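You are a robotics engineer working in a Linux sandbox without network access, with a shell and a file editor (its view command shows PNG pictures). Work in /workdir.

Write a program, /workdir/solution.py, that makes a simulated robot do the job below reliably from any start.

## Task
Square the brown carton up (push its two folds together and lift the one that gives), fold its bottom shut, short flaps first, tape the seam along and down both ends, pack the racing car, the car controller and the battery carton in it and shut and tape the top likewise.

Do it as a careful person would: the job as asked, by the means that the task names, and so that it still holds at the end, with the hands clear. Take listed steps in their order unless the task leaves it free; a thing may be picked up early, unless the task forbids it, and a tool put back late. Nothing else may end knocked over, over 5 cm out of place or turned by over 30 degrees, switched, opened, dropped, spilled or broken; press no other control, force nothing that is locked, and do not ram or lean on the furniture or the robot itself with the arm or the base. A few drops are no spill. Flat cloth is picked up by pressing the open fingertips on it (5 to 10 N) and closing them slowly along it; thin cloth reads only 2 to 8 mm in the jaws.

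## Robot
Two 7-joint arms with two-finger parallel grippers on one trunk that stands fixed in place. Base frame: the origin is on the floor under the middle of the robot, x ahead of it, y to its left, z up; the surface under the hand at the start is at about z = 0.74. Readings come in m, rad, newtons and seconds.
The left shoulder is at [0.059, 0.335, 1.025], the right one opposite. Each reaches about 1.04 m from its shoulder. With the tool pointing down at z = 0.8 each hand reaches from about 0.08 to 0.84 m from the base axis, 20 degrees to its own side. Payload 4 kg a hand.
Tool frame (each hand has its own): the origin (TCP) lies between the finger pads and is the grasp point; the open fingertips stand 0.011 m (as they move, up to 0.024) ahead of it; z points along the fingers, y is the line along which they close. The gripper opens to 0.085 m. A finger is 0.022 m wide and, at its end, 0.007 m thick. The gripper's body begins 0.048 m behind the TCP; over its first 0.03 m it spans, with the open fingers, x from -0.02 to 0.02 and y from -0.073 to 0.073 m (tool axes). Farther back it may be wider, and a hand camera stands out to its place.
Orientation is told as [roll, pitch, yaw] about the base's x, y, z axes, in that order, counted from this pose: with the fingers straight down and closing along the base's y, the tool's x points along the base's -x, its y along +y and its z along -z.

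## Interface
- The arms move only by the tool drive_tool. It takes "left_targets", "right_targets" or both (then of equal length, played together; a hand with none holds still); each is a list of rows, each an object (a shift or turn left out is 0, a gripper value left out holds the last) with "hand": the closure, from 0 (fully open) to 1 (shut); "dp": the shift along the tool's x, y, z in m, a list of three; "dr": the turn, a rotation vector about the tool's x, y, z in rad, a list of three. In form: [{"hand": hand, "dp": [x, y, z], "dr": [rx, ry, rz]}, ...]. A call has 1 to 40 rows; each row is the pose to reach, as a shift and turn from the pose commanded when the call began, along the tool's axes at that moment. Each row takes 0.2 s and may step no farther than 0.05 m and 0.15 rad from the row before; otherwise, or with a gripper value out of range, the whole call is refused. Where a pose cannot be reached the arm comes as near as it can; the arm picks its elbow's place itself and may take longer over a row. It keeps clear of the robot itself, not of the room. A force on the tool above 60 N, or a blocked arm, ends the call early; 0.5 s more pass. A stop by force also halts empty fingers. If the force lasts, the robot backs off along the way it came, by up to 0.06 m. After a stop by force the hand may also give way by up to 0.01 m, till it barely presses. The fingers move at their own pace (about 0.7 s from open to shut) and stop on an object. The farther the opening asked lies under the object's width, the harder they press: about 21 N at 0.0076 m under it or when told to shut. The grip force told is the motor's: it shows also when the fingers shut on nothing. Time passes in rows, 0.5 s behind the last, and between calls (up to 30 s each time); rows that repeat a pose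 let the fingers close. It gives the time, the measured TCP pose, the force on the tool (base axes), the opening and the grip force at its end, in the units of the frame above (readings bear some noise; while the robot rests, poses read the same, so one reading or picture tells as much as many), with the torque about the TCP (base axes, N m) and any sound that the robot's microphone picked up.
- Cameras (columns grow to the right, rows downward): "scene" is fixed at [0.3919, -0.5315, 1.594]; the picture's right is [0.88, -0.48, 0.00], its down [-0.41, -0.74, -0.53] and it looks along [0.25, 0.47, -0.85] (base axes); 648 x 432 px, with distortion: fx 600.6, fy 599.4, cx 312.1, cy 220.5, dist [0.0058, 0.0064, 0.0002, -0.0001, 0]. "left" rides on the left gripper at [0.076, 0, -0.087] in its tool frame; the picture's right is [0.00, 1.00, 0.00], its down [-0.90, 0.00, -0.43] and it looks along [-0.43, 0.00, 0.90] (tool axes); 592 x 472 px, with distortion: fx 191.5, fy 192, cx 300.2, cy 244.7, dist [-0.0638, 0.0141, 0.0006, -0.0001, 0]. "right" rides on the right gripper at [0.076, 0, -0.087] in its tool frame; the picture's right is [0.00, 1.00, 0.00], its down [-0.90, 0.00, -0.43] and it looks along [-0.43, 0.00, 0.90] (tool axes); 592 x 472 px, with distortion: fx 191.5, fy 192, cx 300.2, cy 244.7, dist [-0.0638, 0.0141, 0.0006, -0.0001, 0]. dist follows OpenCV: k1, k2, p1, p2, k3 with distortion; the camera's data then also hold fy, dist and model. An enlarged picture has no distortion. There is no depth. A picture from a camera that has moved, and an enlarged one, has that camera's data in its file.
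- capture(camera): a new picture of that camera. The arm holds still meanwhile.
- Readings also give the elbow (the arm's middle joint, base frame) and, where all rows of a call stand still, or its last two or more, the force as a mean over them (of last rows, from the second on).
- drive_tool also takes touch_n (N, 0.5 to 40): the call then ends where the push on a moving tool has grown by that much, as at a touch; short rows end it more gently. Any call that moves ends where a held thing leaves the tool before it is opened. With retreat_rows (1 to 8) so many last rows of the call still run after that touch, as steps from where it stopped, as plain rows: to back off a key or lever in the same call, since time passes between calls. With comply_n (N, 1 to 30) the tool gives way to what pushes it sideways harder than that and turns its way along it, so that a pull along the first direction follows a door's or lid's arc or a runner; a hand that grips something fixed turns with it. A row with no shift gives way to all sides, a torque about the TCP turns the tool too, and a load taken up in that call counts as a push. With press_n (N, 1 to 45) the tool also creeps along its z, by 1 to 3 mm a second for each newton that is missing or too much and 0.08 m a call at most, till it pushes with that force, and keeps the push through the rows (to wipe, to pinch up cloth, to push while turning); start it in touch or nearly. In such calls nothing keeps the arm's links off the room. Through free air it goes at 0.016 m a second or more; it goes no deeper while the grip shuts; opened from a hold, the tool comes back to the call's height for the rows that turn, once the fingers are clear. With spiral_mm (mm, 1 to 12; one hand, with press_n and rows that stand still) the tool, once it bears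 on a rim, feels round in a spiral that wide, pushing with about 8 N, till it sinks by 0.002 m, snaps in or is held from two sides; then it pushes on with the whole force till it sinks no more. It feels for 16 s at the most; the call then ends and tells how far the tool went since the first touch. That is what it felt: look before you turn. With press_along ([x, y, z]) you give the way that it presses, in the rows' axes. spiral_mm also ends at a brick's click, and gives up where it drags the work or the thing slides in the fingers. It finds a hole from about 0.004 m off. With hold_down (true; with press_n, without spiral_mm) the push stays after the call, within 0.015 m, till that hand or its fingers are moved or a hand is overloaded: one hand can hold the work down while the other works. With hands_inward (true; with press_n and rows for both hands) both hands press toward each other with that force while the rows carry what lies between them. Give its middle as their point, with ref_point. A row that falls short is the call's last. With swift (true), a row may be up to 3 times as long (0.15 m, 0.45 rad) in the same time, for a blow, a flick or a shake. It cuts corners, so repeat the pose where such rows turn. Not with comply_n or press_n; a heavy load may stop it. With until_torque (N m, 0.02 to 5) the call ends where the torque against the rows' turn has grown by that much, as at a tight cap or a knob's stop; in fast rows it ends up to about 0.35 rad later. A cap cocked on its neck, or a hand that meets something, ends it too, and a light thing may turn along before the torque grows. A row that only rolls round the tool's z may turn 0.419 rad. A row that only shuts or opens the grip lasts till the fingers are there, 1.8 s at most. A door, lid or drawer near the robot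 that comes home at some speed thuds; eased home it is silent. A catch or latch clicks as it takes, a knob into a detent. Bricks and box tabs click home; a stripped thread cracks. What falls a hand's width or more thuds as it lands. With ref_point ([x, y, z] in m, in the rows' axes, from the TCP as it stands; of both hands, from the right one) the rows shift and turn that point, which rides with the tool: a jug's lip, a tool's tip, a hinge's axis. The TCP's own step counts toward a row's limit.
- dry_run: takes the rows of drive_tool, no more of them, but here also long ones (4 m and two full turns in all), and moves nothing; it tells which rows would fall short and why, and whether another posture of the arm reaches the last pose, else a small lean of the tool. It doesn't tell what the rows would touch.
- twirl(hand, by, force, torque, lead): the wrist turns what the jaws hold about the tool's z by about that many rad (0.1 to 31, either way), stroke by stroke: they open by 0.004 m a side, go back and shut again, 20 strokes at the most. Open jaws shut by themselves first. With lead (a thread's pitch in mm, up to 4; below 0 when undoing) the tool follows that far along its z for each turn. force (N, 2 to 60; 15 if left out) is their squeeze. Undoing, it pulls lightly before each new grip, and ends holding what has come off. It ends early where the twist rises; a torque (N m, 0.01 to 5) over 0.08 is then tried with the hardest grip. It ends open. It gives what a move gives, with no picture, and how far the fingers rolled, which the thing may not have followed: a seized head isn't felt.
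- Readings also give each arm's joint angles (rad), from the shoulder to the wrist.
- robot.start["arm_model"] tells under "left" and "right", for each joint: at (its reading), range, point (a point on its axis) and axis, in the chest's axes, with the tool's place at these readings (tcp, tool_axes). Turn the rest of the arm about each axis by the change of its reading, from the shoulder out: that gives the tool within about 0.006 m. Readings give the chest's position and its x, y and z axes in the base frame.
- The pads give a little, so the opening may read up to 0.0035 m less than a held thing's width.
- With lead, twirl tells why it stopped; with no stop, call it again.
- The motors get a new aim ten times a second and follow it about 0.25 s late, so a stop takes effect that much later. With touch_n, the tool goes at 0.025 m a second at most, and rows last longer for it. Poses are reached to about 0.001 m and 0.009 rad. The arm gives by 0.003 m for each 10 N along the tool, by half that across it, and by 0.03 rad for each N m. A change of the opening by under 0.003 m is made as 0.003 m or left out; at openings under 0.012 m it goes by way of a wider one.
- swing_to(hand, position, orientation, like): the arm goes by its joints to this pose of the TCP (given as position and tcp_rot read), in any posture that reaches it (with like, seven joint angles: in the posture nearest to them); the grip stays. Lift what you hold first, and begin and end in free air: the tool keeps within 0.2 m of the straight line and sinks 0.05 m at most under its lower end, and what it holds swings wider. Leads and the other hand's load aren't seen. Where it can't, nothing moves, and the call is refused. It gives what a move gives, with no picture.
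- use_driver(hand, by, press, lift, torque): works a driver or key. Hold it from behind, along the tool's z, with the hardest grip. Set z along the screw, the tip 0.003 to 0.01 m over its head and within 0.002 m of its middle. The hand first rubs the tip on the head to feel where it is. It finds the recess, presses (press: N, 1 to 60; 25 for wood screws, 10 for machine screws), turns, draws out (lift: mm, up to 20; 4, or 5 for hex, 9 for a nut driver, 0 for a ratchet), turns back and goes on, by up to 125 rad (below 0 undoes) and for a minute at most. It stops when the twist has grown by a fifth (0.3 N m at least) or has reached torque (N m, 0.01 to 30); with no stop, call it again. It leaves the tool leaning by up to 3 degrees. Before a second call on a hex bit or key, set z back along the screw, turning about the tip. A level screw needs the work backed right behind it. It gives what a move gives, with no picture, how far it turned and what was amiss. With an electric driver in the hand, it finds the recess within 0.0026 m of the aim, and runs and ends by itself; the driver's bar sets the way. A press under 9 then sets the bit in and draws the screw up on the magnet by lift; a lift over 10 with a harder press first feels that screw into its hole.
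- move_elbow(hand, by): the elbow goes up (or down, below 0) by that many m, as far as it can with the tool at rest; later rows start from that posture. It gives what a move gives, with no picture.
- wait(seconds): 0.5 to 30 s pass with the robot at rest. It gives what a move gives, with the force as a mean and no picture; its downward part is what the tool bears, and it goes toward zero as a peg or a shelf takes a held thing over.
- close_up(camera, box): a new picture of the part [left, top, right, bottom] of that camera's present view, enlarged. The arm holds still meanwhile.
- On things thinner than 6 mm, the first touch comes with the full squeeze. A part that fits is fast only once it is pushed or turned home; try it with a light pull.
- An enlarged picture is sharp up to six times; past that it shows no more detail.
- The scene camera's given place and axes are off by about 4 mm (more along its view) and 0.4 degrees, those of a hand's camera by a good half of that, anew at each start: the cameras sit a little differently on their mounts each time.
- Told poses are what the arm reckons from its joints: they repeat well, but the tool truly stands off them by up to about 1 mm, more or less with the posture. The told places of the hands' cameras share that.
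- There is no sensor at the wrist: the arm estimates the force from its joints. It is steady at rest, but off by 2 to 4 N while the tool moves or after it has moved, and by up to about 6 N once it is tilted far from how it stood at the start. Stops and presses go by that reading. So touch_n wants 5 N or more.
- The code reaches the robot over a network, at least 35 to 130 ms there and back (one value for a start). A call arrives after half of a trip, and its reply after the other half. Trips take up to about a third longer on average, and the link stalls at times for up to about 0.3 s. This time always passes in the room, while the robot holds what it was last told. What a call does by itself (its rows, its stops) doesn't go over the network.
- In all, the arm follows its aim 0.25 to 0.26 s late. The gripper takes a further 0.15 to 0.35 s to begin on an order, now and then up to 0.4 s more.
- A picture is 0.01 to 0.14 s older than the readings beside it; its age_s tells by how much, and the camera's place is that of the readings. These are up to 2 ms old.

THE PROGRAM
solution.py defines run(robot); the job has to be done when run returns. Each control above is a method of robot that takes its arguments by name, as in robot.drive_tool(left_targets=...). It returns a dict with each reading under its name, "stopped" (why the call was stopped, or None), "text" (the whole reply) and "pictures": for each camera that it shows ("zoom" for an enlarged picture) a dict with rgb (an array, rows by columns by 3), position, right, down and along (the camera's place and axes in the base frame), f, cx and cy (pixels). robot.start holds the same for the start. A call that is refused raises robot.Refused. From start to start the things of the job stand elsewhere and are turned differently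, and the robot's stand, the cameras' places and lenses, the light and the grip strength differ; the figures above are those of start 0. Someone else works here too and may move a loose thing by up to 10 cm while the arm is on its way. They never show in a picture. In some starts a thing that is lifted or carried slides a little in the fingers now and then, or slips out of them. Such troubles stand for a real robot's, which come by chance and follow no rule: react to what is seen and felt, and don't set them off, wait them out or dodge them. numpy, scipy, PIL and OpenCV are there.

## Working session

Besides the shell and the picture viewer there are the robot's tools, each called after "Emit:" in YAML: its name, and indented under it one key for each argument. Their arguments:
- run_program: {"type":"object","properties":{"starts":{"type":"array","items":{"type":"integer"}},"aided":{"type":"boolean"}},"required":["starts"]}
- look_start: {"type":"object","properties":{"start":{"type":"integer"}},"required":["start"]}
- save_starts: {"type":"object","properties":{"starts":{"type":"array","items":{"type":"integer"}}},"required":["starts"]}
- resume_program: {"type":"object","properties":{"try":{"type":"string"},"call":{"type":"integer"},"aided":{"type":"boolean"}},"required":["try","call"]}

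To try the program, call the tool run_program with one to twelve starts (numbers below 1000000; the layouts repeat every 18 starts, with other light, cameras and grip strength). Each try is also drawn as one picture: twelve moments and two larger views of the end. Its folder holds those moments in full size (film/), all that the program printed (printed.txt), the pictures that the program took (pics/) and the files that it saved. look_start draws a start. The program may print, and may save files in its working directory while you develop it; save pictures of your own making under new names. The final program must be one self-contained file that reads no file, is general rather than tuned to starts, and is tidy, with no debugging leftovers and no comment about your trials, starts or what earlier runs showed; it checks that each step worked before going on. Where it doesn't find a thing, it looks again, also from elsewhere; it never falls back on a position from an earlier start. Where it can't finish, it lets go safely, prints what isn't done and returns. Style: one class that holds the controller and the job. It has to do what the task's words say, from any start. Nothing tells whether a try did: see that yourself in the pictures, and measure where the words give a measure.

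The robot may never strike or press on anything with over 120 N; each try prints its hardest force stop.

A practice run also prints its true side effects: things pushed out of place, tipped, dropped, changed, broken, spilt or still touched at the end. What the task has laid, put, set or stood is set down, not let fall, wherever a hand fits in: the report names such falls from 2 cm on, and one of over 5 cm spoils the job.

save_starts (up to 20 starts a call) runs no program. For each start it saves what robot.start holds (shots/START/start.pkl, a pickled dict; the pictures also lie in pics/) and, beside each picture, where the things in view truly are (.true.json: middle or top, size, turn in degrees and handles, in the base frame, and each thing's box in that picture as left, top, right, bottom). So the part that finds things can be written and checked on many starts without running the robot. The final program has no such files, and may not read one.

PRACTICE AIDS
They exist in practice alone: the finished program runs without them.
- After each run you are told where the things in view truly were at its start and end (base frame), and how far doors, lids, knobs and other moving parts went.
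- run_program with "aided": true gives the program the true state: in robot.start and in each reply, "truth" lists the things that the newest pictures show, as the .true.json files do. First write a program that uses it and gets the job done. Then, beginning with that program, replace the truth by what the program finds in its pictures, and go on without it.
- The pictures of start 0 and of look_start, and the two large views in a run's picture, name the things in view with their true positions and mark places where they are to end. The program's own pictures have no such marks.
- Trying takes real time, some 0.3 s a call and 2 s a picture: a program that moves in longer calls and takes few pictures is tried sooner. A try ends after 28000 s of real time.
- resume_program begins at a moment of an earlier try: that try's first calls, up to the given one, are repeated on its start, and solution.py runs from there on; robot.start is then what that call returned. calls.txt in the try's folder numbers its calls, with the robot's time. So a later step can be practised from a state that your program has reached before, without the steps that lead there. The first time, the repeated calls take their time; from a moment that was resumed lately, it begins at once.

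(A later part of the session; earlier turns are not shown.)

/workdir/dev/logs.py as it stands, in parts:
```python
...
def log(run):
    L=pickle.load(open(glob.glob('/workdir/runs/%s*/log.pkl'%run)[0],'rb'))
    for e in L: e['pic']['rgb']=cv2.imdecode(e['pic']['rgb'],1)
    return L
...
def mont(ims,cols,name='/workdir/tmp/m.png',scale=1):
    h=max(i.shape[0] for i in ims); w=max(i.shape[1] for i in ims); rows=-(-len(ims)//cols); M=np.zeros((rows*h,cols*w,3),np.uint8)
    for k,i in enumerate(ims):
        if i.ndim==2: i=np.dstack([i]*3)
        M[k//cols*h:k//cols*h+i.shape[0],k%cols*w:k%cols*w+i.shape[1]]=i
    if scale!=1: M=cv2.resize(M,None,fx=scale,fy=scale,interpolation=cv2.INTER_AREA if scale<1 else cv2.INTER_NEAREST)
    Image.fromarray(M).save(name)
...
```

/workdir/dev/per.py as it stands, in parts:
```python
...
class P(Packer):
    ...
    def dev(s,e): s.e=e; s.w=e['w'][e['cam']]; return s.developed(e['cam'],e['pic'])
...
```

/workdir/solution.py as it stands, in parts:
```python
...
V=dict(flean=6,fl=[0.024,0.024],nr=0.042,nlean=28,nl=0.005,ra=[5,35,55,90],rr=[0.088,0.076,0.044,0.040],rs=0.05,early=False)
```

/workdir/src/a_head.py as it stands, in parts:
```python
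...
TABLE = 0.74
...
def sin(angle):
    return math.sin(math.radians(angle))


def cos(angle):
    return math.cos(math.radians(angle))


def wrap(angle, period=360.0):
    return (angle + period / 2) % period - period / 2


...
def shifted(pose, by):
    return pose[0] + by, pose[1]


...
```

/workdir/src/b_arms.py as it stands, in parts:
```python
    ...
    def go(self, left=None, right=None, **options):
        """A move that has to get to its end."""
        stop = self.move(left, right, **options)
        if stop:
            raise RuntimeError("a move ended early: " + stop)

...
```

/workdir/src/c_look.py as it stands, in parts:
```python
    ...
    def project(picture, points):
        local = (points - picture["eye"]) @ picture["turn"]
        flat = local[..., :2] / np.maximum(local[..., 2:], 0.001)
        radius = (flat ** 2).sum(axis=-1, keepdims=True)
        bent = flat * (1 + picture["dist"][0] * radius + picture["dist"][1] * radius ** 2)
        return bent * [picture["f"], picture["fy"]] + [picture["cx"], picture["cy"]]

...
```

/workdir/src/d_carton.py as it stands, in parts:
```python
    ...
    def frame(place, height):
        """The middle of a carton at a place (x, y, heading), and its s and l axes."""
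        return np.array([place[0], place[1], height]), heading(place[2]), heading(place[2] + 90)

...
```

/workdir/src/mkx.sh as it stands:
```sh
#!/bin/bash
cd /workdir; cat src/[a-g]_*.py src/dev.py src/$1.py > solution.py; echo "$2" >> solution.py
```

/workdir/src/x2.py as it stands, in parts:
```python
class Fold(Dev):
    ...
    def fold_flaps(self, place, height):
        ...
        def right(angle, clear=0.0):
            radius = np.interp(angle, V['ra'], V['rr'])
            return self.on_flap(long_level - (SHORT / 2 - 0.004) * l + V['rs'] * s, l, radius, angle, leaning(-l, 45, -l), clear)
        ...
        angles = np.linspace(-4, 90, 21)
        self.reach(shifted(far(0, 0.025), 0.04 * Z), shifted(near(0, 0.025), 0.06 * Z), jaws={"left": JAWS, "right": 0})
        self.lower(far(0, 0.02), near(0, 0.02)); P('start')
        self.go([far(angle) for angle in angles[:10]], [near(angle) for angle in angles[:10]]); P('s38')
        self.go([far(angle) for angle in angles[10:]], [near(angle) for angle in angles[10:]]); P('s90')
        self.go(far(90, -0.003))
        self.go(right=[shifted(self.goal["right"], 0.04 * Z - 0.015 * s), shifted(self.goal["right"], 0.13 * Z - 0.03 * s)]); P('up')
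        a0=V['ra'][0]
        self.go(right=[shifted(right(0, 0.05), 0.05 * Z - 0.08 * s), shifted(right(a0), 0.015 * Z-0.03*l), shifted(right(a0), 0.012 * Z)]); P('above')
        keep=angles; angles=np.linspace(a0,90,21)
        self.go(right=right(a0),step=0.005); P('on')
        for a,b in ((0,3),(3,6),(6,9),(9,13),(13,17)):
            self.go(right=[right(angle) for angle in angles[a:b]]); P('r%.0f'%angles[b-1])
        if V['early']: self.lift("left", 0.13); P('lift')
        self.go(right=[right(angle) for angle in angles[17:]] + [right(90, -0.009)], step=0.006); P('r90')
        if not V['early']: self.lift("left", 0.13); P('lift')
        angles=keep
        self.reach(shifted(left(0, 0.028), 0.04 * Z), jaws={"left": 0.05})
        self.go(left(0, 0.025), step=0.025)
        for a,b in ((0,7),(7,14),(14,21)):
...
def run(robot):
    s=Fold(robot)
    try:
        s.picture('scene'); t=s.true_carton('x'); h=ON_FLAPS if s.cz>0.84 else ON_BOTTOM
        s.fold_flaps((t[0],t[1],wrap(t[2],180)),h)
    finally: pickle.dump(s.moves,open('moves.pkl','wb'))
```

Emit:
resume_program:
  try: "065_start14"
  call: 96
  aided: true

```text
start 14: the program ran to its end; ended at 261 s after 41 calls; force stops 0; side effects: parcel back bottom is still touched; parcel front bottom is still touched; picture: runs/067_start14/film.png
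truly, at the start (base frame, m): racing car middle [0.476, -0.004, 0.758], turned 29.0 degrees; brown carton inside top [0.485, -0.299, 0.828], turned -137.0 degrees; car controller middle [0.72, 0.024, 0.756], turned -158.0 degrees; battery carton middle [0.691, -0.064, 0.766], turned 147.0 degrees; brown carton back wall middle [0.392, -0.448, 0.752], turned to 178.0 degrees (shut 90.0, open 0.0); brown carton back top flap middle [0.457, -0.516, 0.752], turned to 0.0 degrees (shut 90.0, open 0.0); brown carton back bottom flap middle [0.328, -0.38, 0.752], turned to 0.0 degrees (shut 90.0, open 0.0); brown carton right bottom flap middle [0.305, -0.407, 0.745], turned to -0.0 degrees (shut 90.0, open 0.0); brown carton left wall middle [0.541, -0.307, 0.749], turned to 2.0 degrees (shut 90.0, open 0.0); brown carton front top flap middle [0.58, -0.4, 0.742], turned to 0.0 degrees (shut 90.0, open 0.0); brown carton left top flap middle [0.603, -0.373, 0.749], turned to 0.0 degrees (shut 90.0, open 0.0); brown carton front bottom flap middle [0.451, -0.263, 0.742], turned to 0.0 degrees (shut 90.0, open 0.0); spoiler middle [0.565, 0.155, 0.771], turned -90.0 degrees; brown carton left bottom flap middle [0.479, -0.242, 0.749], turned to 0.0 degrees (shut 90.0, open 0.0); red tape gun middle [0.571, -0.628, 0.769], turned 25.0 degrees; lamp bar middle [0.52, 0.228, 0.76], turned -90.0 degrees
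truly, at the end (base frame, m): brown carton middle [0.468, -0.062, 0.876], turned -162.0 degrees; racing car middle [0.378, 0.49, 0.758], turned 0.0 degrees; brown carton inside top [0.495, -0.145, 0.921], turned -162.0 degrees; car controller middle [0.374, 0.311, 0.756], turned 0.0 degrees; battery carton middle [0.375, 0.399, 0.766], turned 0.0 degrees; brown carton right bottom flap middle [0.423, -0.167, 0.923], turned to 90.0 degrees (shut 90.0, open 0.0); brown carton front bottom flap middle [0.482, -0.103, 0.927], turned to 90.3 degrees (shut 90.0, open 0.0); brown carton back bottom flap middle [0.514, -0.185, 0.927], turned to 90.3 degrees (shut 90.0, open 0.0); brown carton right wall middle [0.382, -0.182, 0.876], turned to 91.6 degrees (shut 90.0, open 0.0); brown carton back wall middle [0.527, -0.226, 0.876], turned to 88.4 degrees (shut 90.0, open 0.0); brown carton left bottom flap middle [0.573, -0.121, 0.923], turned to 90.0 degrees (shut 90.0, open 0.0); brown carton right top flap middle [0.382, -0.182, 0.786], turned to 0.1 degrees (shut 90.0, open 0.0); brown carton left wall middle [0.613, -0.106, 0.876], turned to 91.6 degrees (shut 90.0, open 0.0); brown carton front top flap middle [0.468, -0.062, 0.783], turned to -1.2 degrees (shut 90.0, open 0.0); brown carton back top flap middle [0.527, -0.224, 0.783], turned to 2.7 degrees (shut 90.0, open 0.0); brown carton left top flap middle [0.613, -0.106, 0.786], turned to 0.0 degrees (shut 90.0, open 0.0)
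truly, parts that move: brown carton back wall turns from 90 (shut) to 0 (open) degrees: 178 at the start, 87.6 to 178 on the way, 88.4 at the end; brown carton back top flap turns from 90 (shut) to 0 (open) degrees: 0 at the start, -1.1 to 2.8 on the way, 2.7 at the end; brown carton back bottom flap turns from 90 (shut) to 0 (open) degrees: 0 at the start, -1.5 to 90.3 on the way, 90.3 at the end; brown carton right bottom flap turns from 90 (shut) to 0 (open) degrees: -0 at the start, -0 to 90.6 on the way, 90 at the end; brown carton left wall turns from 90 (shut) to 0 (open) degrees: 2 at the start, 2 to 92.4 on the way, 91.6 at the end; brown carton front top flap turns from 90 (shut) to 0 (open) degrees: 0 at the start, -1.3 to 2.6 on the way, -1.2 at the end; brown carton left top flap turns from 90 (shut) to 0 (open) degrees: 0 at the start, 0 to 0 on the way, 0 at the end; brown carton front bottom flap turns from 90 (shut) to 0 (open) degrees: 0 at the start, -1.5 to 90.3 on the way, 90.3 at the end
start  box   0.0   0.0   0.0 z0.0 w89  L [ 0.6  0.8 -1.3] R [ 1.7 -1.6  2.5]
s38    box  -1.9  -2.3  -0.1 z0.0 w92 lb=34 rb=45 L [5.7 0.2 2.2] R [-1.5  0.4  4.9]
s90    box  -0.4   1.2  -1.1 z0.0 w92 lb=88 rb=89 L [0.7 0.2 4.2] R [ 0.8 -0.5  5. ]
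up     box  -1.3   1.6  -1.1 z0.0 w92 lb=90 rb=90 L [2.5 0.3 2.7] R [ 0.2 -0.5  0.7]
above  box  -1.2   1.6  -1.1 z0.0 w92 lb=90 rb=90 L [1.9 0.4 3.2] R [ 0.7 -1.7 -1. ]
on     box  -1.2   1.6  -1.1 z0.0 w92 bb=5 ft=2 lb=90 rb=90 L [2.2 1.2 3.6] R [-0.2 -0.3  5.7]
r14    box  -1.2   1.6  -1.1 z0.0 w92 bb=13 ft=2 lb=90 rb=90 L [1.8 2.2 4.1] R [ 0.7 -2.6  8.2]
r26    box  -1.1   2.8  -0.9 z0.0 w92 bb=26 ft=2 lb=90 rb=90 L [1.  2.6 3.6] R [ 2.2 -4.6  3.6]
r39    box  -1.1   2.8  -0.9 z0.0 w92 bb=39 ft=3 lb=90 rb=90 L [1.  2.3 3.3] R [ 1.3 -3.8  4.6]
r56    box  -1.1   2.8  -0.9 z0.0 w92 bb=53 ft=2 lb=90 rb=91 L [1.1 2.  3.3] R [ 1.3 -0.9  9.8]
r73    box  -1.2   1.6  -1.1 z0.0 w92 bb=70 ft=2 lb=90 rb=91 L [1.8 0.3 3.3] R [-0.3  0.9  7.7]
r90    box  -1.5   0.6  -1.1 z0.0 w92 bb=90 lb=90 rb=91 L [ 1.4 -1.3  2.8] R [-0.1  2.2 15.4]
lift   box  -1.8  -0.3  -1.1 z0.0 w92 bb=90 lb=90 rb=90 L [2.  0.9 0.1] R [ 0.2  2.8 16. ]
l24    box  -1.6  -3.5  -0.5 z0.0 w92 bb=90 bt=3 fb=21 lb=90 rb=90 L [-1.7  3.8  4.5] R [-0.8 -2.  14.4]
l57    box  -1.6  -1.6  -0.6 z0.0 w92 bb=90 bt=2 fb=53 lb=90 rb=90 L [1.9 1.7 6.3] R [-0.7  0.  14.6]
l90    box  -1.6  -1.6  -0.6 z0.0 w92 bb=90 bt=2 fb=87 lb=90 rb=90 L [1.3 3.7 4.2] R [-0.6  0.  14.7]
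held   box  -1.9  -2.5  -0.6 z0.0 w92 bb=90 bt=2 fb=90 lb=90 rb=90 L [ 1.3  2.  18.6] R [-0.5 -0.8 14.3]
end    box  -0.5  -3.5  -0.9 z0.0 w92 bb=90 bt=3 fb=90 lb=90 rb=90 L [ 1.3  1.4 18.4] R [0.8 1.6 0.5]
```

```bash
cd /workdir; src/mkx.sh x2 "V=dict(flean=6,fl=[0.024,0.024],nr=0.042,nlean=28,nl=0.005,ra=[7,25,55,90],rr=[0.093,0.082,0.044,0.040],rs=0.05,early=False)"
```

```text
(no output)
```

Emit:
resume_program:
  try: "065_start14"
  call: 96
  aided: true

```text
start 14: the program ran to its end; ended at 259 s after 41 calls; force stops 0; side effects: parcel front bottom is still touched; picture: runs/068_start14/film.png
truly, at the start (base frame, m): racing car middle [0.476, -0.004, 0.758], turned 29.0 degrees; brown carton inside top [0.485, -0.299, 0.828], turned -137.0 degrees; car controller middle [0.72, 0.024, 0.756], turned -158.0 degrees; battery carton middle [0.691, -0.064, 0.766], turned 147.0 degrees; brown carton back wall middle [0.392, -0.448, 0.752], turned to 178.0 degrees (shut 90.0, open 0.0); brown carton back top flap middle [0.457, -0.516, 0.752], turned to 0.0 degrees (shut 90.0, open 0.0); brown carton back bottom flap middle [0.328, -0.38, 0.752], turned to 0.0 degrees (shut 90.0, open 0.0); brown carton right bottom flap middle [0.305, -0.407, 0.745], turned to -0.0 degrees (shut 90.0, open 0.0); brown carton left wall middle [0.541, -0.307, 0.749], turned to 2.0 degrees (shut 90.0, open 0.0); brown carton front top flap middle [0.58, -0.4, 0.742], turned to 0.0 degrees (shut 90.0, open 0.0); brown carton left top flap middle [0.603, -0.373, 0.749], turned to 0.0 degrees (shut 90.0, open 0.0); brown carton front bottom flap middle [0.451, -0.263, 0.742], turned to 0.0 degrees (shut 90.0, open 0.0); spoiler middle [0.565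, 0.155, 0.771], turned -90.0 degrees; brown carton left bottom flap middle [0.479, -0.242, 0.749], turned to 0.0 degrees (shut 90.0, open 0.0); red tape gun middle [0.571, -0.628, 0.769], turned 25.0 degrees; lamp bar middle [0.52, 0.228, 0.76], turned -90.0 degrees
truly, at the end (base frame, m): brown carton middle [0.481, -0.104, 0.876], turned -160.0 degrees; racing car middle [0.378, 0.49, 0.758], turned 0.0 degrees; car controller middle [0.374, 0.311, 0.756], turned 0.0 degrees; battery carton middle [0.375, 0.399, 0.766], turned 0.0 degrees; brown carton front bottom flap middle [0.49, -0.129, 0.962], turned to 35.3 degrees (shut 90.0, open 0.0); brown carton right bottom flap middle [0.437, -0.213, 0.925], turned to 85.9 degrees (shut 90.0, open 0.0); brown carton back bottom flap middle [0.532, -0.245, 0.961], turned to 35.5 degrees (shut 90.0, open 0.0); brown carton right wall middle [0.396, -0.227, 0.875], turned to 89.9 degrees (shut 90.0, open 0.0); brown carton left bottom flap middle [0.585, -0.16, 0.925], turned to 85.9 degrees (shut 90.0, open 0.0); brown carton back wall middle [0.54, -0.268, 0.874], turned to 90.1 degrees (shut 90.0, open 0.0); brown carton front top flap middle [0.481, -0.102, 0.782], turned to -1.4 degrees (shut 90.0, open 0.0); brown carton left wall middle [0.626, -0.145, 0.875], turned to 89.9 degrees (shut 90.0, open 0.0); brown carton right top flap middle [0.396, -0.226, 0.785], turned to 0.4 degrees (shut 90.0, open 0.0); brown carton back top flap middle [0.537, -0.258, 0.782], turned to 13.1 degrees (shut 90.0, open 0.0); brown carton left top flap middle [0.625, -0.144, 0.786], turned to 0.7 degrees (shut 90.0, open 0.0); carton leaflet middle [0.856, -0.289, 0.873], turned -92.0 degrees
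truly, parts that move: brown carton back wall turns from 90 (shut) to 0 (open) degrees: 178 at the start, 86.2 to 178 on the way, 90.1 at the end; brown carton back top flap turns from 90 (shut) to 0 (open) degrees: 0 at the start, -0.8 to 17.5 on the way, 13.1 at the end; brown carton back bottom flap turns from 90 (shut) to 0 (open) degrees: 0 at the start, -1.5 to 90.3 on the way, 35.5 at the end; brown carton right bottom flap turns from 90 (shut) to 0 (open) degrees: -0 at the start, -0 to 91.8 on the way, 85.9 at the end; brown carton left wall turns from 90 (shut) to 0 (open) degrees: 2 at the start, 2 to 93.8 on the way, 89.9 at the end; brown carton front top flap turns from 90 (shut) to 0 (open) degrees: 0 at the start, -2.6 to 1.9 on the way, -1.4 at the end; brown carton left top flap turns from 90 (shut) to 0 (open) degrees: 0 at the start, 0 to 0.7 on the way, 0.7 at the end; brown carton front bottom flap turns from 90 (shut) to 0 (open) degrees: 0 at the start, -1.5 to 35.3 on the way, 35.3 at the end
start  box   0.0   0.0   0.0 z0.0 w89  L [ 1.3 -0.3  0.4] R [ 0.8 -0.4  1.3]
s38    box  -2.7  -1.8  -0.1 z0.0 w94 lb=33 rb=46 L [6.2 1.1 2.6] R [-1.4  0.6  6.4]
s90    box   0.6   3.8  -0.6 z0.0 w92 ft=2 lb=89 rb=90 L [3.2 0.4 4.7] R [ 0.8 -1.1  3.8]
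up     box   0.0   3.1  -0.5 z0.0 w92 lb=91 rb=92 L [2.9 1.2 3.5] R [ 0.6  0.2 -0.4]
above  box   0.7   2.2  -0.9 z0.0 w92 lb=91 rb=92 L [ 2.3 -1.   2.3] R [ 0.2  0.9 -0.1]
on     box   0.7   2.2  -0.9 z0.0 w92 lb=91 rb=92 L [ 2.8 -1.2  2.5] R [-1.6 -2.1 15.2]
r15    box   0.7   2.2  -0.9 z0.0 w92 bb=7 lb=91 rb=92 L [ 3.  -1.1  2.1] R [-2.2 -0.9 23.5]
r28    box   0.7 -25.3  -1.0 z-1.5 w92 bb=42 bt=16 ft=-3 lb=91 rb=91 L [ 2.3 -3.3  5.2] R [ 0.4  5.7 12.4]
r40    box   0.8 -28.6  -1.1 z-0.2 w92 bb=58 bt=17 lb=91 rb=92 L [ 1.4 -1.5  4.4] R [ 2.3  8.9 10.1]
r57    box   0.1 -32.2  -2.1 z-2.6 w92 bb=69 bt=17 lb=91 rb=91 L [ 0.7 -2.5  4.2] R [1.3 5.6 6. ]
r73    box   0.1 -32.2  -2.1 z-2.6 w92 bb=77 bt=17 lb=91 rb=91 L [ 0.8 -2.4  4.3] R [2.6 4.  6.2]
r90    box   0.1 -33.9  -2.4 z-2.6 w92 bb=90 bt=17 lb=91 rb=91 L [ 1.3 -3.   4.4] R [-2.   6.3  9.2]
lift   box   0.1 -33.9  -2.4 z-1.4 w92 bb=90 bt=17 lb=90 rb=90 L [ 0.1 -0.9 -0.7] R [-2.   5.9 10.7]
l24    box   1.1 -46.5   0.5 z-2.5 w90 bb=88 bt=17 fb=9 ft=-2 lb=91 rb=90 L [1.3 2.5 4.5] R [1.1 1.  5.4]
l57    box  -0.7 -49.1   1.4 z-2.4 w91 bb=87 bt=18 fb=16 ft=-2 lb=91 rb=90 L [4.5 4.  9.8] R [0.9 0.8 4.9]
l90    box  -1.1 -48.8   1.5 z-2.4 w91 bb=86 bt=18 fb=27 ft=-2 lb=91 rb=90 L [ 5.4  4.2 41.8] R [0.6 2.1 4.3]
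held   box  -0.7 -47.9   1.5 z-1.4 w91 bb=86 bt=17 fb=34 ft=-2 lb=91 rb=90 L [ 7.6 -1.1 42.7] R [0.9 2.6 3.7]
end    box  -1.5 -47.4   0.6 z-0.8 w90 bb=36 bt=13 fb=35 lb=86 rb=86 L [ 6.6  0.5 41.8] R [ 0.2  1.6 -0.8]
```

```bash
cd /workdir; python3 - <<'E'
s=open('/workdir/src/x2.py').read()
s=s.replace("""shifted(right(a0), 0.015 * Z-0.03*l), shifted(right(a0), 0.012 * Z)]); P('above')""","""right(-4, 0.025)])""")
s=s.replace("""        self.go(right=right(a0),step=0.005); P('on')\n""","")
s=s.replace("((0,3),(3,6),(6,9),(9,13),(13,17))","((0,3),(3,5),(5,7),(7,9),(9,13),(13,17))")
s=s.replace("        s.fold_flaps((t[0],t[1],wrap(t[2],180)),h)","        s.fold_flaps((t[0]-V['dl']*sin(19),t[1]+V['dl']*cos(19),wrap(t[2],180)),h+V['dz'])")
open('/workdir/src/x2.py','w').write(s)
E
src/mkx.sh x2 "V=dict(flean=6,fl=[0.024,0.024],nr=0.042,nlean=28,nl=0.005,ra=[-4,12,32,55,90],rr=[0.093,0.0875,0.080,0.044,0.040],rs=0.05,early=False,dl=0,dz=0)"
```

```text
(no output)
```

Emit:
resume_program:
  try: "065_start14"
  call: 96
  aided: true

```text
start 14: the program ran to its end; ended at 258 s after 40 calls; force stops 0; side effects: parcel back bottom is still touched; parcel front bottom is still touched; picture: runs/069_start14/film.png
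truly, at the start (base frame, m): racing car middle [0.476, -0.004, 0.758], turned 29.0 degrees; brown carton inside top [0.485, -0.299, 0.828], turned -137.0 degrees; car controller middle [0.72, 0.024, 0.756], turned -158.0 degrees; battery carton middle [0.691, -0.064, 0.766], turned 147.0 degrees; brown carton back wall middle [0.392, -0.448, 0.752], turned to 178.0 degrees (shut 90.0, open 0.0); brown carton back top flap middle [0.457, -0.516, 0.752], turned to 0.0 degrees (shut 90.0, open 0.0); brown carton back bottom flap middle [0.328, -0.38, 0.752], turned to 0.0 degrees (shut 90.0, open 0.0); brown carton right bottom flap middle [0.305, -0.407, 0.745], turned to -0.0 degrees (shut 90.0, open 0.0); brown carton left wall middle [0.541, -0.307, 0.749], turned to 2.0 degrees (shut 90.0, open 0.0); brown carton front top flap middle [0.58, -0.4, 0.742], turned to 0.0 degrees (shut 90.0, open 0.0); brown carton left top flap middle [0.603, -0.373, 0.749], turned to 0.0 degrees (shut 90.0, open 0.0); brown carton front bottom flap middle [0.451, -0.263, 0.742], turned to 0.0 degrees (shut 90.0, open 0.0); spoiler middle [0.565, 0.155, 0.771], turned -90.0 degrees; brown carton left bottom flap middle [0.479, -0.242, 0.749], turned to 0.0 degrees (shut 90.0, open 0.0); red tape gun middle [0.571, -0.628, 0.769], turned 25.0 degrees; lamp bar middle [0.52, 0.228, 0.76], turned -90.0 degrees
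truly, at the end (base frame, m): brown carton middle [0.466, -0.064, 0.876], turned -161.0 degrees; racing car middle [0.378, 0.49, 0.758], turned 0.0 degrees; brown carton inside top [0.494, -0.146, 0.921], turned -161.0 degrees; car controller middle [0.374, 0.311, 0.756], turned 0.0 degrees; battery carton middle [0.375, 0.399, 0.766], turned 0.0 degrees; brown carton right bottom flap middle [0.422, -0.17, 0.923], turned to 90.0 degrees (shut 90.0, open 0.0); brown carton front bottom flap middle [0.48, -0.105, 0.927], turned to 90.3 degrees (shut 90.0, open 0.0); brown carton back bottom flap middle [0.513, -0.186, 0.927], turned to 90.3 degrees (shut 90.0, open 0.0); brown carton right wall middle [0.381, -0.185, 0.876], turned to 91.5 degrees (shut 90.0, open 0.0); brown carton back wall middle [0.527, -0.227, 0.876], turned to 88.5 degrees (shut 90.0, open 0.0); brown carton left bottom flap middle [0.571, -0.121, 0.923], turned to 90.0 degrees (shut 90.0, open 0.0); brown carton right top flap middle [0.381, -0.185, 0.786], turned to 0.1 degrees (shut 90.0, open 0.0); brown carton left wall middle [0.612, -0.106, 0.876], turned to 91.5 degrees (shut 90.0, open 0.0); brown carton front top flap middle [0.466, -0.063, 0.783], turned to -1.7 degrees (shut 90.0, open 0.0); brown carton back top flap middle [0.526, -0.225, 0.783], turned to 2.7 degrees (shut 90.0, open 0.0); brown carton left top flap middle [0.612, -0.106, 0.786], turned to 0.0 degrees (shut 90.0, open 0.0)
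truly, parts that move: brown carton back wall turns from 90 (shut) to 0 (open) degrees: 178 at the start, 86.9 to 178 on the way, 88.5 at the end; brown carton back top flap turns from 90 (shut) to 0 (open) degrees: 0 at the start, -0.9 to 2.7 on the way, 2.7 at the end; brown carton back bottom flap turns from 90 (shut) to 0 (open) degrees: 0 at the start, -1.5 to 90.3 on the way, 90.3 at the end; brown carton right bottom flap turns from 90 (shut) to 0 (open) degrees: -0 at the start, -0 to 91.2 on the way, 90 at the end; brown carton left wall turns from 90 (shut) to 0 (open) degrees: 2 at the start, 2 to 93.1 on the way, 91.5 at the end; brown carton front top flap turns from 90 (shut) to 0 (open) degrees: 0 at the start, -1.7 to 1.9 on the way, -1.7 at the end; brown carton left top flap turns from 90 (shut) to 0 (open) degrees: 0 at the start, 0 to 0 on the way, 0 at the end; brown carton front bottom flap turns from 90 (shut) to 0 (open) degrees: 0 at the start, -1.5 to 90.3 on the way, 90.3 at the end
start  box   0.0   0.0   0.0 z0.0 w89  L [1.5 1.3 0.3] R [ 0.4 -0.  -1.2]
s38    box  -2.2  -2.4   0.0 z0.0 w93 lb=33 rb=46 L [4.1 0.1 3.2] R [-3.1 -2.4  6.8]
s90    box  -2.3   1.6  -0.6 z0.0 w92 lb=88 rb=89 L [ 2.4 -0.1  4.4] R [ 0.8 -1.1  3.6]
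up     box  -2.8   0.9  -0.5 z0.0 w92 lb=90 rb=91 L [3.5 0.7 4.5] R [-0.1  0.8 -0.6]
r5     box  -2.6   0.9  -1.1 z0.0 w92 bb=6 lb=91 rb=91 L [2.7 0.7 4.1] R [ 0.6 -2.5  2.9]
r15    box  -3.3   1.9  -0.6 z0.0 w92 bb=14 ft=2 lb=91 rb=91 L [2.5 1.8 4.3] R [-0.8 -3.3  6.3]
r24    box  -3.3   1.9  -0.6 z0.0 w92 bb=25 ft=2 lb=91 rb=91 L [2.7 1.8 4.4] R [ 1.3 -2.6  8. ]
r34    box  -3.3   1.9  -0.6 z0.0 w92 bb=35 ft=2 lb=91 rb=91 L [2.4 1.9 4.9] R [-1.3 -2.5  5.2]
r52    box  -3.3   1.9  -0.6 z0.0 w92 bb=51 ft=2 lb=91 rb=91 L [2.7 1.7 4.5] R [-1.1 -1.5  7.5]
r71    box  -3.3   1.9  -0.6 z0.0 w92 bb=69 ft=2 lb=91 rb=91 L [2.9 0.6 4.7] R [1.  0.9 7.4]
r90    box  -2.8   0.9  -0.5 z0.0 w92 bb=90 lb=91 rb=91 L [ 3.4 -0.8  4.2] R [-1.3  1.6 13.9]
lift   box  -3.2  -0.0  -0.5 z0.0 w92 bb=90 lb=90 rb=90 L [1.3 1.9 0.8] R [-1.8  1.  14.3]
l24    box  -2.7  -4.5   0.0 z0.0 w92 bb=90 bt=3 fb=20 ft=-2 lb=90 rb=90 L [-0.   5.5  3.2] R [-1.4 -1.3 17. ]
l57    box  -3.0  -2.2   0.0 z0.0 w92 bb=90 fb=52 lb=90 rb=90 L [3.1 1.1 7.3] R [-1.4  1.  17. ]
l90    box  -3.0  -2.2   0.0 z0.0 w92 bb=90 fb=86 lb=90 rb=90 L [0.  3.5 5.3] R [-2.4  0.7 16.6]
held   box  -3.1  -3.5  -0.1 z0.0 w92 bb=90 bt=2 fb=90 lb=90 rb=90 L [ 0.3  2.7 18.4] R [-2.4 -1.4 15.3]
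end    box  -2.7  -4.5   0.0 z0.0 w92 bb=90 bt=3 fb=90 ft=-2 lb=90 rb=90 L [ 1.4  0.8 19.5] R [ 3.3  2.5 -0.7]
```

```bash
cd /workdir; python3 - <<'E'
import sys; sys.path.insert(0,'dev'); from sub import sub
sub('d_carton',("radius = np.interp(angle, [0, 35, 55, 90], [0.078, 0.071, 0.044, 0.040])","radius = np.interp(angle, [-4, 12, 32, 55, 90], [0.093, 0.0875, 0.080, 0.044, 0.040])"),
("right(0, 0.03)])","right(-4, 0.025)])"),
("        A fingertip that slides toward the crease presses the carton down instead of away.\n","        A fingertip that bears on that flap's edge and slides on toward its crease presses\n        the carton down instead of away.\n"))
E
src/mkx.sh x2 "V=dict(flean=6,fl=[0.024,0.024],nr=0.042,nlean=28,nl=0.005,ra=[-4,12,32,55,90],rr=[0.093,0.0875,0.080,0.044,0.040],rs=0.05,early=False,dl=-0.005,dz=-0.002)"
for r in 1 9 11 0 12 17; do echo == $r; grep -n -E "STEP|TROUBLE|packed|battery" runs/065_start$r/dev.txt | sed -n '/STEP fill/,$p' | cut -c1-140 | head -24; done; cat dev/per.py dev/logs.py
```

```text
== 1
72:t386 STEP fill
74:t387    packed [0. 0. 0.] L [ 0.9 -1.6 -1.9] R [-0.7 -2.4  1.8] w 59.8 0.0 
81:t425    packed [0.8 0.1 0. ] L [ 0.1 -0.4 -0.1] R [-0.8 -3.9  1.7] w 65.2 0.0 
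88:t461    packed [0.8 0.9 0. ] L [ 2.2 -1.   0.5] R [ 0.2 -3.6  0.6] w 47.9 0.0 
89:t467 see #41 battery carton 0.373 0.310 -1 err [-1.3  0.2 -0.7] mis 1.2 
91:t472 hover #42 battery carton True err [-1.3  0.2 -0.7]
95:t501    packed [0.8 1.  0.1] L [-0.4 -0.5  1.8] R [-0.6 -3.5  0.2] w 70.6 0.0 
96:t508 see #45 battery carton None err None mis 1000.0 
97:t509 see #46 battery carton None err None mis 1000.0 
98:t512 see #47 battery carton None err None mis 1000.0 
99:t515 see #48 battery carton None err None mis 1000.0 
100:t518 see #49 battery carton None err None mis 5.3 
101:t521 see #50 battery carton None err None mis 1000.0 
102:t524 see #51 battery carton None err None mis 5.6 
103:t528 see #52 battery carton None err None mis 1000.0 
104:t532 see #53 battery carton None err None mis 4.6 
105:t532 TROUBLE the battery carton is not to be seen [('fill', 1346), ('pack', 1251), ('take', 785)]
106:t540 STEP fill
108:t544    packed [0.8 0.9 0.1] L [-0.8  0.7 -0.9] R [ 0.2 -4.4  1.3] w 20.2 0.0 
109:t550 see #57 battery carton None err None mis 1000.0 
110:t551 see #58 battery carton None err None mis 1000.0 
111:t554 see #59 battery carton None err None mis 1000.0 
112:t557 see #60 battery carton None err None mis 1000.0 
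113:t559 see #61 battery carton None err None mis 5.5 
== 9
76:t395 STEP fill
78:t396    packed [0. 0. 0.] L [ 0.8 -0.1 -1. ] R [-2.6  1.  -0.2] w 59.9 0.0 
84:t414 TROUBLE a move ended early: the racing car slipped out of the fingers [('fill', 1346), ('pack', 1254)]
85:t422 STEP fill
87:t425    packed [0. 0. 0.] L [ 0.9  1.1 -1.5] R [-1.   0.5  0.5] w 30.7 0.0 
94:t461    packed [0.8 0.  0.4] L [ 0.6  1.6 -2. ] R [-0.9  0.9  2. ] w 65.1 0.0 
101:t499    packed [0.8 0.9 0.5] L [ 1.   0.4 -0.3] R [-2.3  1.4  0.9] w 48.1 0.0 
102:t499 STEP fold
108:t548 STEP tape
== 11
72:t380 STEP fill
74:t380    packed [0. 0. 0.] L [-0.4 -0.1  0.9] R [ 2.5 -0.9  0.6] w 59.7 0.0 
81:t435    packed [0.8 0.  0.3] L [-2.  -0.8  0.1] R [ 3.3  0.  -0.3] w 64.7 0.0 
88:t475    packed [0.8 0.9 0.4] L [2.1 0.2 0.5] R [1.6 0.3 0.4] w 48.1 0.0 
89:t475 STEP fold
95:t523 STEP tape
== 0
78:t402 STEP fill
80:t403    packed [0. 0. 0.] L [-1.6  0.5  0.2] R [ 2.9 -0.1  1.5] w 58.9 0.0 
87:t442    packed [0.8 0.  0.1] L [-0.4 -0.2  0.4] R [ 2.9 -1.  -0.9] w 65.1 0.0 
94:t479    packed [0.8 0.8 0.1] L [0.  0.  0.6] R [ 3.  -0.2 -1.7] w 48.1 0.0 
95:t485 see #45 battery carton 0.377 0.308 1 err [-1.4 -2.4  0. ] mis 1.4 
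97:t490 hover #46 battery carton True err [-1.4 -2.4  0. ]
101:t519    packed [0.8 0.8 1.4] L [-0.1  0.2  0.2] R [ 3.3 -1.   0.4] w 70.5 0.0 
102:t519 STEP fold
108:t568 STEP tape
== 12
79:t408 STEP fill
81:t409    packed [0. 0. 0.] L [-0.7  1.   0.2] R [-0.3 -1.1 -0.1] w 60.1 0.0 
88:t445    packed [0.8 0.1 0. ] L [-0.5  1.   0.2] R [-1.5 -0.6  0. ] w 65.3 0.0 
95:t485    packed [0.8 1.  0.1] L [-0.1  0.6  0.1] R [ 0.4 -1.8 -1.3] w 48.1 0.0 
96:t490 see #45 battery carton 0.374 0.310 -0 err [-2.4 -0.  -0.3] mis 0.9 
98:t496 hover #46 battery carton True err [-2.4 -0.  -0.3]
101:t505 TROUBLE a move ended early: the battery carton slipped out of the fingers [('fill', 1346), ('pack', 1254)]
102:t511 STEP fill
104:t515    packed [0.8 0.9 0.1] L [-1.9  1.2 -0.4] R [ 0.3 -0.3 -0.6] w 35.9 0.0 
105:t522 see #50 battery carton 0.376 0.167 123 err [-0.3  0.7 -0.5] mis 0.7 
107:t530 hover #51 battery carton True err [-0.3  0.7 -0.5]
111:t560    packed [0.8 0.9 0.3] L [ 0.2  0.8 -0.3] R [ 1.6 -2.   1.3] w 70.5 0.0 
112:t560 STEP fold
120:t628 STEP tape
== 17
77:t397 STEP fill
79:t398    packed [0. 0. 0.] L [-1.2  0.2 -0.1] R [ 0.5 -1.3 -0.7] w 60.1 0.0 
86:t436    packed [0.8 0.  0. ] L [-2.6  1.3 -1. ] R [ 0.6 -1.9 -0.3] w 65.1 0.0 
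93:t473    packed [0.8 0.8 0. ] L [-0.2 -0.3  0.1] R [0.3 0.1 0.7] w 48.0 0.0 
94:t478 see #43 battery carton 0.377 0.308 0 err [ 0.3 -2.3  0. ] mis 1.4 
96:t484 hover #44 battery carton True err [ 0.3 -2.3  0. ]
100:t512    packed [0.8 0.8 1.1] L [-2.5 -1.4 -0.3] R [ 1.8 -0.8  0.2] w 70.4 0.0 
101:t512 STEP fold
107:t560 STEP tape
import sys,glob,time; sys.path.insert(0,'/workdir/dev')
from logs import *
exec(''.join(open(f).read() for f in sorted(glob.glob('/workdir/src/[a-g]_*.py'))))
np.set_printoptions(precision=1,suppress=True,linewidth=170)
class P(Packer):
    def __init__(s,L=None,quiet=True):
        class R: start=pickle.load(open('/workdir/shots/0/start.pkl','rb'))
        Packer.__init__(s,R); s.w=0; s.notes=[]
        if L is not None and 'mount' in L[0]:
            for h,idx in (('left',(0,2)),('right',(1,3))): s.calibrate(h,[s.dev(L[i]) for i in idx])
    def note(s,t): s.notes.append(t)
    def opening(s,h): return s.w
    def pose(s,h): return s.e['pose'][h] if hasattr(s,'e') else Packer.pose(s,h)
    def dev(s,e): s.e=e; s.w=e['w'][e['cam']]; return s.developed(e['cam'],e['pic'])
def true_carton(T,shape):
    t=T.get('brown carton back wall'); A=np.array
    if t is None: return None
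    if shape=='flat':
        ax=t['axis']; d=unit([ax[1],-ax[0],0]); c=A(t['pivot'])+0.205*d; return (c[0],c[1],bearing(d))
    a=unit(t['axis']); P=A(t['pivot']); v=A(t['centre'])-P
    d=Rotation.from_rotvec(a*0.00175/0.12).as_matrix()@unit(v-a*(v@a)); th=180-t['now']
    u=-cos(th)*d+sin(th)*np.cross(d,a); C=P+0.12*d-0.085*u
    return (C[0],C[1],bearing(d))
def err(p,t,per=180): return 'None' if p is None else '?' if t is None else str(np.array([(p[0]-t[0])*1e3,(p[1]-t[1])*1e3,wrap(p[2]-t[2],per)]))
def txy(t): return t and (*t['centre'][:2],t['yaw'])
def crop(s,pic,P3,r=45,k=3,mask=None):
    u,v=np.clip(s.project(pic,np.array(P3)),[r,r],[592-r,472-r]).astype(int); im=pic['rgb'][v-r:v+r,u-r:u+r]
    im=cv2.resize(im,None,fx=k,fy=k,interpolation=cv2.INTER_CUBIC)
    if mask is not None:
        m=cv2.resize(mask[v-r:v+r,u-r:u+r].astype(np.uint8),None,fx=k,fy=k,interpolation=cv2.INTER_NEAREST)
        cv2.drawContours(im,cv2.findContours(m,cv2.RETR_LIST,cv2.CHAIN_APPROX_NONE)[0],-1,(0,255,0),1)
    return im
import pickle,glob,cv2,numpy as np,json,sys
from PIL import Image
def log(run):
    L=pickle.load(open(glob.glob('/workdir/runs/%s*/log.pkl'%run)[0],'rb'))
    for e in L: e['pic']['rgb']=cv2.imdecode(e['pic']['rgb'],1)
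    return L
def shot(i):
    st=pickle.load(open('/workdir/shots/%d/start.pkl'%i,'rb')); T={}
    for f in glob.glob('/workdir/shots/%d/pics/*.true.json'%i):
        t=json.load(open(f)); T.update({x['name']:x for x in (t['things'] if isinstance(t,dict) else t)})
    return st,T
def mont(ims,cols,name='/workdir/tmp/m.png',scale=1):
    h=max(i.shape[0] for i in ims); w=max(i.shape[1] for i in ims); rows=-(-len(ims)//cols); M=np.zeros((rows*h,cols*w,3),np.uint8)
    for k,i in enumerate(ims):
        if i.ndim==2: i=np.dstack([i]*3)
        M[k//cols*h:k//cols*h+i.shape[0],k%cols*w:k%cols*w+i.shape[1]]=i
    if scale!=1: M=cv2.resize(M,None,fx=scale,fy=scale,interpolation=cv2.INTER_AREA if scale<1 else cv2.INTER_NEAREST)
    Image.fromarray(M).save(name)
def proj(p,P):
    q=(np.asarray(P,float)-p['position'])@np.column_stack([p['right'],p['down'],p['along']]); n=q[...,:2]/np.maximum(q[...,2:],1e-3); r=(n**2).sum(-1,keepdims=True); d=p['dist']
    return n*(1+d[0]*r+d[1]*r*r)*[p['f'],p['fy']]+[p['cx'],p['cy']]
def orth(p,z,x0,x1,y0,y1,res=0.002):
    g=np.stack(np.meshgrid(np.arange(y1,y0,-res),np.arange(x1,x0,-res))[::-1]+(np.full((1,1),z),) if 0 else np.broadcast_arrays(np.arange(x1,x0,-res)[:,None],np.arange(y1,y0,-res)[None],z),-1)
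    uv=proj(p,g).astype(np.float32); return cv2.remap(p['rgb'],uv[...,0],uv[...,1],cv2.INTER_LINEAR)
```

Emit:
resume_program:
  try: "065_start14"
  call: 96
  aided: true

```text
start 14: the program ran to its end; ended at 258 s after 40 calls; force stops 0; side effects: parcel back bottom is still touched; parcel front bottom is still touched; picture: runs/070_start14/film.png
truly, at the start (base frame, m): racing car middle [0.476, -0.004, 0.758], turned 29.0 degrees; brown carton inside top [0.485, -0.299, 0.828], turned -137.0 degrees; car controller middle [0.72, 0.024, 0.756], turned -158.0 degrees; battery carton middle [0.691, -0.064, 0.766], turned 147.0 degrees; brown carton back wall middle [0.392, -0.448, 0.752], turned to 178.0 degrees (shut 90.0, open 0.0); brown carton back top flap middle [0.457, -0.516, 0.752], turned to 0.0 degrees (shut 90.0, open 0.0); brown carton back bottom flap middle [0.328, -0.38, 0.752], turned to 0.0 degrees (shut 90.0, open 0.0); brown carton right bottom flap middle [0.305, -0.407, 0.745], turned to -0.0 degrees (shut 90.0, open 0.0); brown carton left wall middle [0.541, -0.307, 0.749], turned to 2.0 degrees (shut 90.0, open 0.0); brown carton front top flap middle [0.58, -0.4, 0.742], turned to 0.0 degrees (shut 90.0, open 0.0); brown carton left top flap middle [0.603, -0.373, 0.749], turned to 0.0 degrees (shut 90.0, open 0.0); brown carton front bottom flap middle [0.451, -0.263, 0.742], turned to 0.0 degrees (shut 90.0, open 0.0); spoiler middle [0.565, 0.155, 0.771], turned -90.0 degrees; brown carton left bottom flap middle [0.479, -0.242, 0.749], turned to 0.0 degrees (shut 90.0, open 0.0); red tape gun middle [0.571, -0.628, 0.769], turned 25.0 degrees; lamp bar middle [0.52, 0.228, 0.76], turned -90.0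 degrees
truly, at the end (base frame, m): brown carton middle [0.468, -0.061, 0.876], turned -160.0 degrees; racing car middle [0.378, 0.49, 0.758], turned 0.0 degrees; brown carton inside top [0.497, -0.143, 0.921], turned -160.0 degrees; car controller middle [0.374, 0.311, 0.756], turned 0.0 degrees; battery carton middle [0.375, 0.399, 0.766], turned 0.0 degrees; brown carton right bottom flap middle [0.423, -0.17, 0.923], turned to 90.0 degrees (shut 90.0, open 0.0); brown carton back bottom flap middle [0.513, -0.184, 0.927], turned to 90.3 degrees (shut 90.0, open 0.0); brown carton front bottom flap middle [0.482, -0.102, 0.927], turned to 90.3 degrees (shut 90.0, open 0.0); brown carton right wall middle [0.383, -0.185, 0.876], turned to 90.1 degrees (shut 90.0, open 0.0); brown carton back wall middle [0.527, -0.225, 0.876], turned to 89.9 degrees (shut 90.0, open 0.0); brown carton left bottom flap middle [0.572, -0.116, 0.923], turned to 90.0 degrees (shut 90.0, open 0.0); brown carton right top flap middle [0.383, -0.184, 0.786], turned to 0.1 degrees (shut 90.0, open 0.0); brown carton left wall middle [0.612, -0.102, 0.876], turned to 90.1 degrees (shut 90.0, open 0.0); brown carton back top flap middle [0.527, -0.222, 0.783], turned to 3.1 degrees (shut 90.0, open 0.0); brown carton front top flap middle [0.468, -0.061, 0.783], turned to -0.1 degrees (shut 90.0, open 0.0); brown carton left top flap middle [0.612, -0.102, 0.786], turned to 0.0 degrees (shut 90.0, open 0.0)
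truly, parts that move: brown carton back wall turns from 90 (shut) to 0 (open) degrees: 178 at the start, 86.2 to 178 on the way, 89.9 at the end; brown carton back top flap turns from 90 (shut) to 0 (open) degrees: 0 at the start, -1.3 to 3.1 on the way, 3.1 at the end; brown carton back bottom flap turns from 90 (shut) to 0 (open) degrees: 0 at the start, -1.3 to 90.4 on the way, 90.3 at the end; brown carton right bottom flap turns from 90 (shut) to 0 (open) degrees: -0 at the start, -0 to 94.5 on the way, 90 at the end; brown carton left wall turns from 90 (shut) to 0 (open) degrees: 2 at the start, 2 to 93.9 on the way, 90.1 at the end; brown carton front top flap turns from 90 (shut) to 0 (open) degrees: 0 at the start, -0.1 to 4.3 on the way, -0.1 at the end; brown carton left top flap turns from 90 (shut) to 0 (open) degrees: 0 at the start, 0 to 0 on the way, 0 at the end; brown carton front bottom flap turns from 90 (shut) to 0 (open) degrees: 0 at the start, -1.4 to 90.3 on the way, 90.3 at the end
start  box  -0.0   5.0   0.0 z2.0 w89  L [0.7 1.1 0.4] R [ 0.5  0.  -1. ]
s38    box  -2.3   2.3   0.0 z2.0 w94 lb=34 rb=47 L [3.6 1.  3. ] R [-3.5 -2.   6.9]
s90    box  -0.4   8.1  -0.6 z2.0 w92 ft=2 lb=91 rb=91 L [2.9 0.7 5. ] R [ 0.9 -0.6  3.1]
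up     box  -0.8   7.5  -0.5 z2.0 w92 ft=2 lb=93 rb=93 L [ 3.8 -0.4  4.6] R [ 0.4  0.4 -1. ]
r5     box  -1.6   7.5  -0.6 z2.0 w92 bb=3 ft=2 lb=93 rb=93 L [3.  1.3 4.2] R [ 0.9 -3.5  0.7]
r15    box  -1.2   8.5  -0.6 z2.0 w92 bb=12 ft=2 lb=93 rb=93 L [3.  2.  4.1] R [-0.4 -2.3  6.9]
r24    box  -1.1  11.9  -0.5 z2.0 w92 bb=19 ft=4 lb=94 rb=93 L [1.6 2.6 3.1] R [ 1.9 -4.8  4. ]
r34    box  -1.0  11.9  -0.5 z2.0 w92 bb=28 ft=4 lb=94 rb=93 L [1.4 2.5 3.2] R [-1.4 -3.4  5. ]
r52    box  -1.0  11.9  -0.5 z2.0 w92 bb=45 ft=4 lb=94 rb=93 L [1.7 2.1 3.1] R [-0.7 -2.8  6.7]
r71    box  -2.0  11.9   0.0 z2.0 w92 bb=64 ft=4 lb=94 rb=93 L [1.9 0.8 3.1] R [ 0.8  0.1 11.1]
r90    box  -2.2   7.8   0.0 z2.0 w91 bb=90 ft=2 lb=95 rb=94 L [-1.4  1.8  1.7] R [ 0.4  0.7 17.2]
lift   box  -1.0   7.8  -0.5 z2.0 w91 bb=90 ft=2 lb=90 rb=90 L [ 0.3  1.2 -0.3] R [-0.2  2.1 17. ]
l24    box  -0.9   3.4   1.1 z2.0 w90 bb=90 bt=3 fb=25 lb=90 rb=90 L [0.1 4.5 4.2] R [-2.  -2.9 18.1]
l57    box  -0.9   6.6   1.1 z2.0 w90 bb=90 fb=58 ft=2 lb=90 rb=90 L [1.7 0.7 5.7] R [-2.8 -0.4 17.5]
l90    box  -0.9   6.6   1.1 z2.0 w90 bb=90 fb=90 ft=2 lb=90 rb=90 L [0.7 1.2 4.8] R [-3.4 -1.  18.2]
held   box  -1.0   5.3   0.9 z2.0 w90 bb=90 bt=2 fb=90 lb=90 rb=90 L [ 1.3  2.7 21.1] R [-1.8 -1.5 18.1]
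end    box  -1.2   2.5   1.1 z2.0 w90 bb=90 bt=3 fb=90 lb=90 rb=90 L [ 2.1  0.6 20.9] R [-0.3  2.  -1.4]
```

```bash
cd /workdir; python3 - <<'E'
import sys; sys.path.insert(0,'dev'); from sub import sub
sub('d_carton',("[0.093, 0.0875, 0.080, 0.044, 0.040]","[0.094, 0.0885, 0.081, 0.044, 0.040]"))
E
cat > dev/pk.py <<'E'
from per import *
ims=[]
for r in sys.argv[1:]:
    L=log(r); s=P(L); es=[e for e in L if e['tag']=='packed']; e=es[-1]
    pic=s.dev(e); place=e['places']['carton']
    m,S,l=s.frame(place,TABLE+0.035); g=m+np.arange(-0.135,0.135,0.001)[None,:,None]*S-np.arange(-0.1,0.1,0.001)[:,None,None]*l
    uv=s.project(pic,g).astype(np.float32); im=cv2.remap(pic['rgb'],uv[...,0],uv[...,1],cv2.INTER_CUBIC); cv2.putText(im,r,(2,12),0,0.45,(0,255,0),1); ims.append(im)
mont(ims,3,scale=1.3)
E
cd dev; python3 pk.py 065_start1/ 065_start9 065_start11 065_start12 065_start0 065_start17 2>&1 | tail -3 || true
```

```text
    L=pickle.load(open(glob.glob('/workdir/runs/%s*/log.pkl'%run)[0],'rb'))
                       ~~~~~~~~~~~~~~~~~~~~~~~~~~~~~~~~~~~~~~~~~~^^^
IndexError: list index out of range
```

```bash
cd /workdir/dev; sed -i "s#L=pickle.load(open(glob.glob('/workdir/runs/%s\*/log.pkl'%run)\[0\],'rb'))#L=pickle.load(open(sorted(glob.glob('/workdir/runs/%s*/log.pkl'%run),key=len)[0],'rb'))#" logs.py; python3 pk.py 065_start1 065_start9 065_start11 065_start12 065_start0 065_start17 2>&1 | tail -3
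```

```text
(no output)
```

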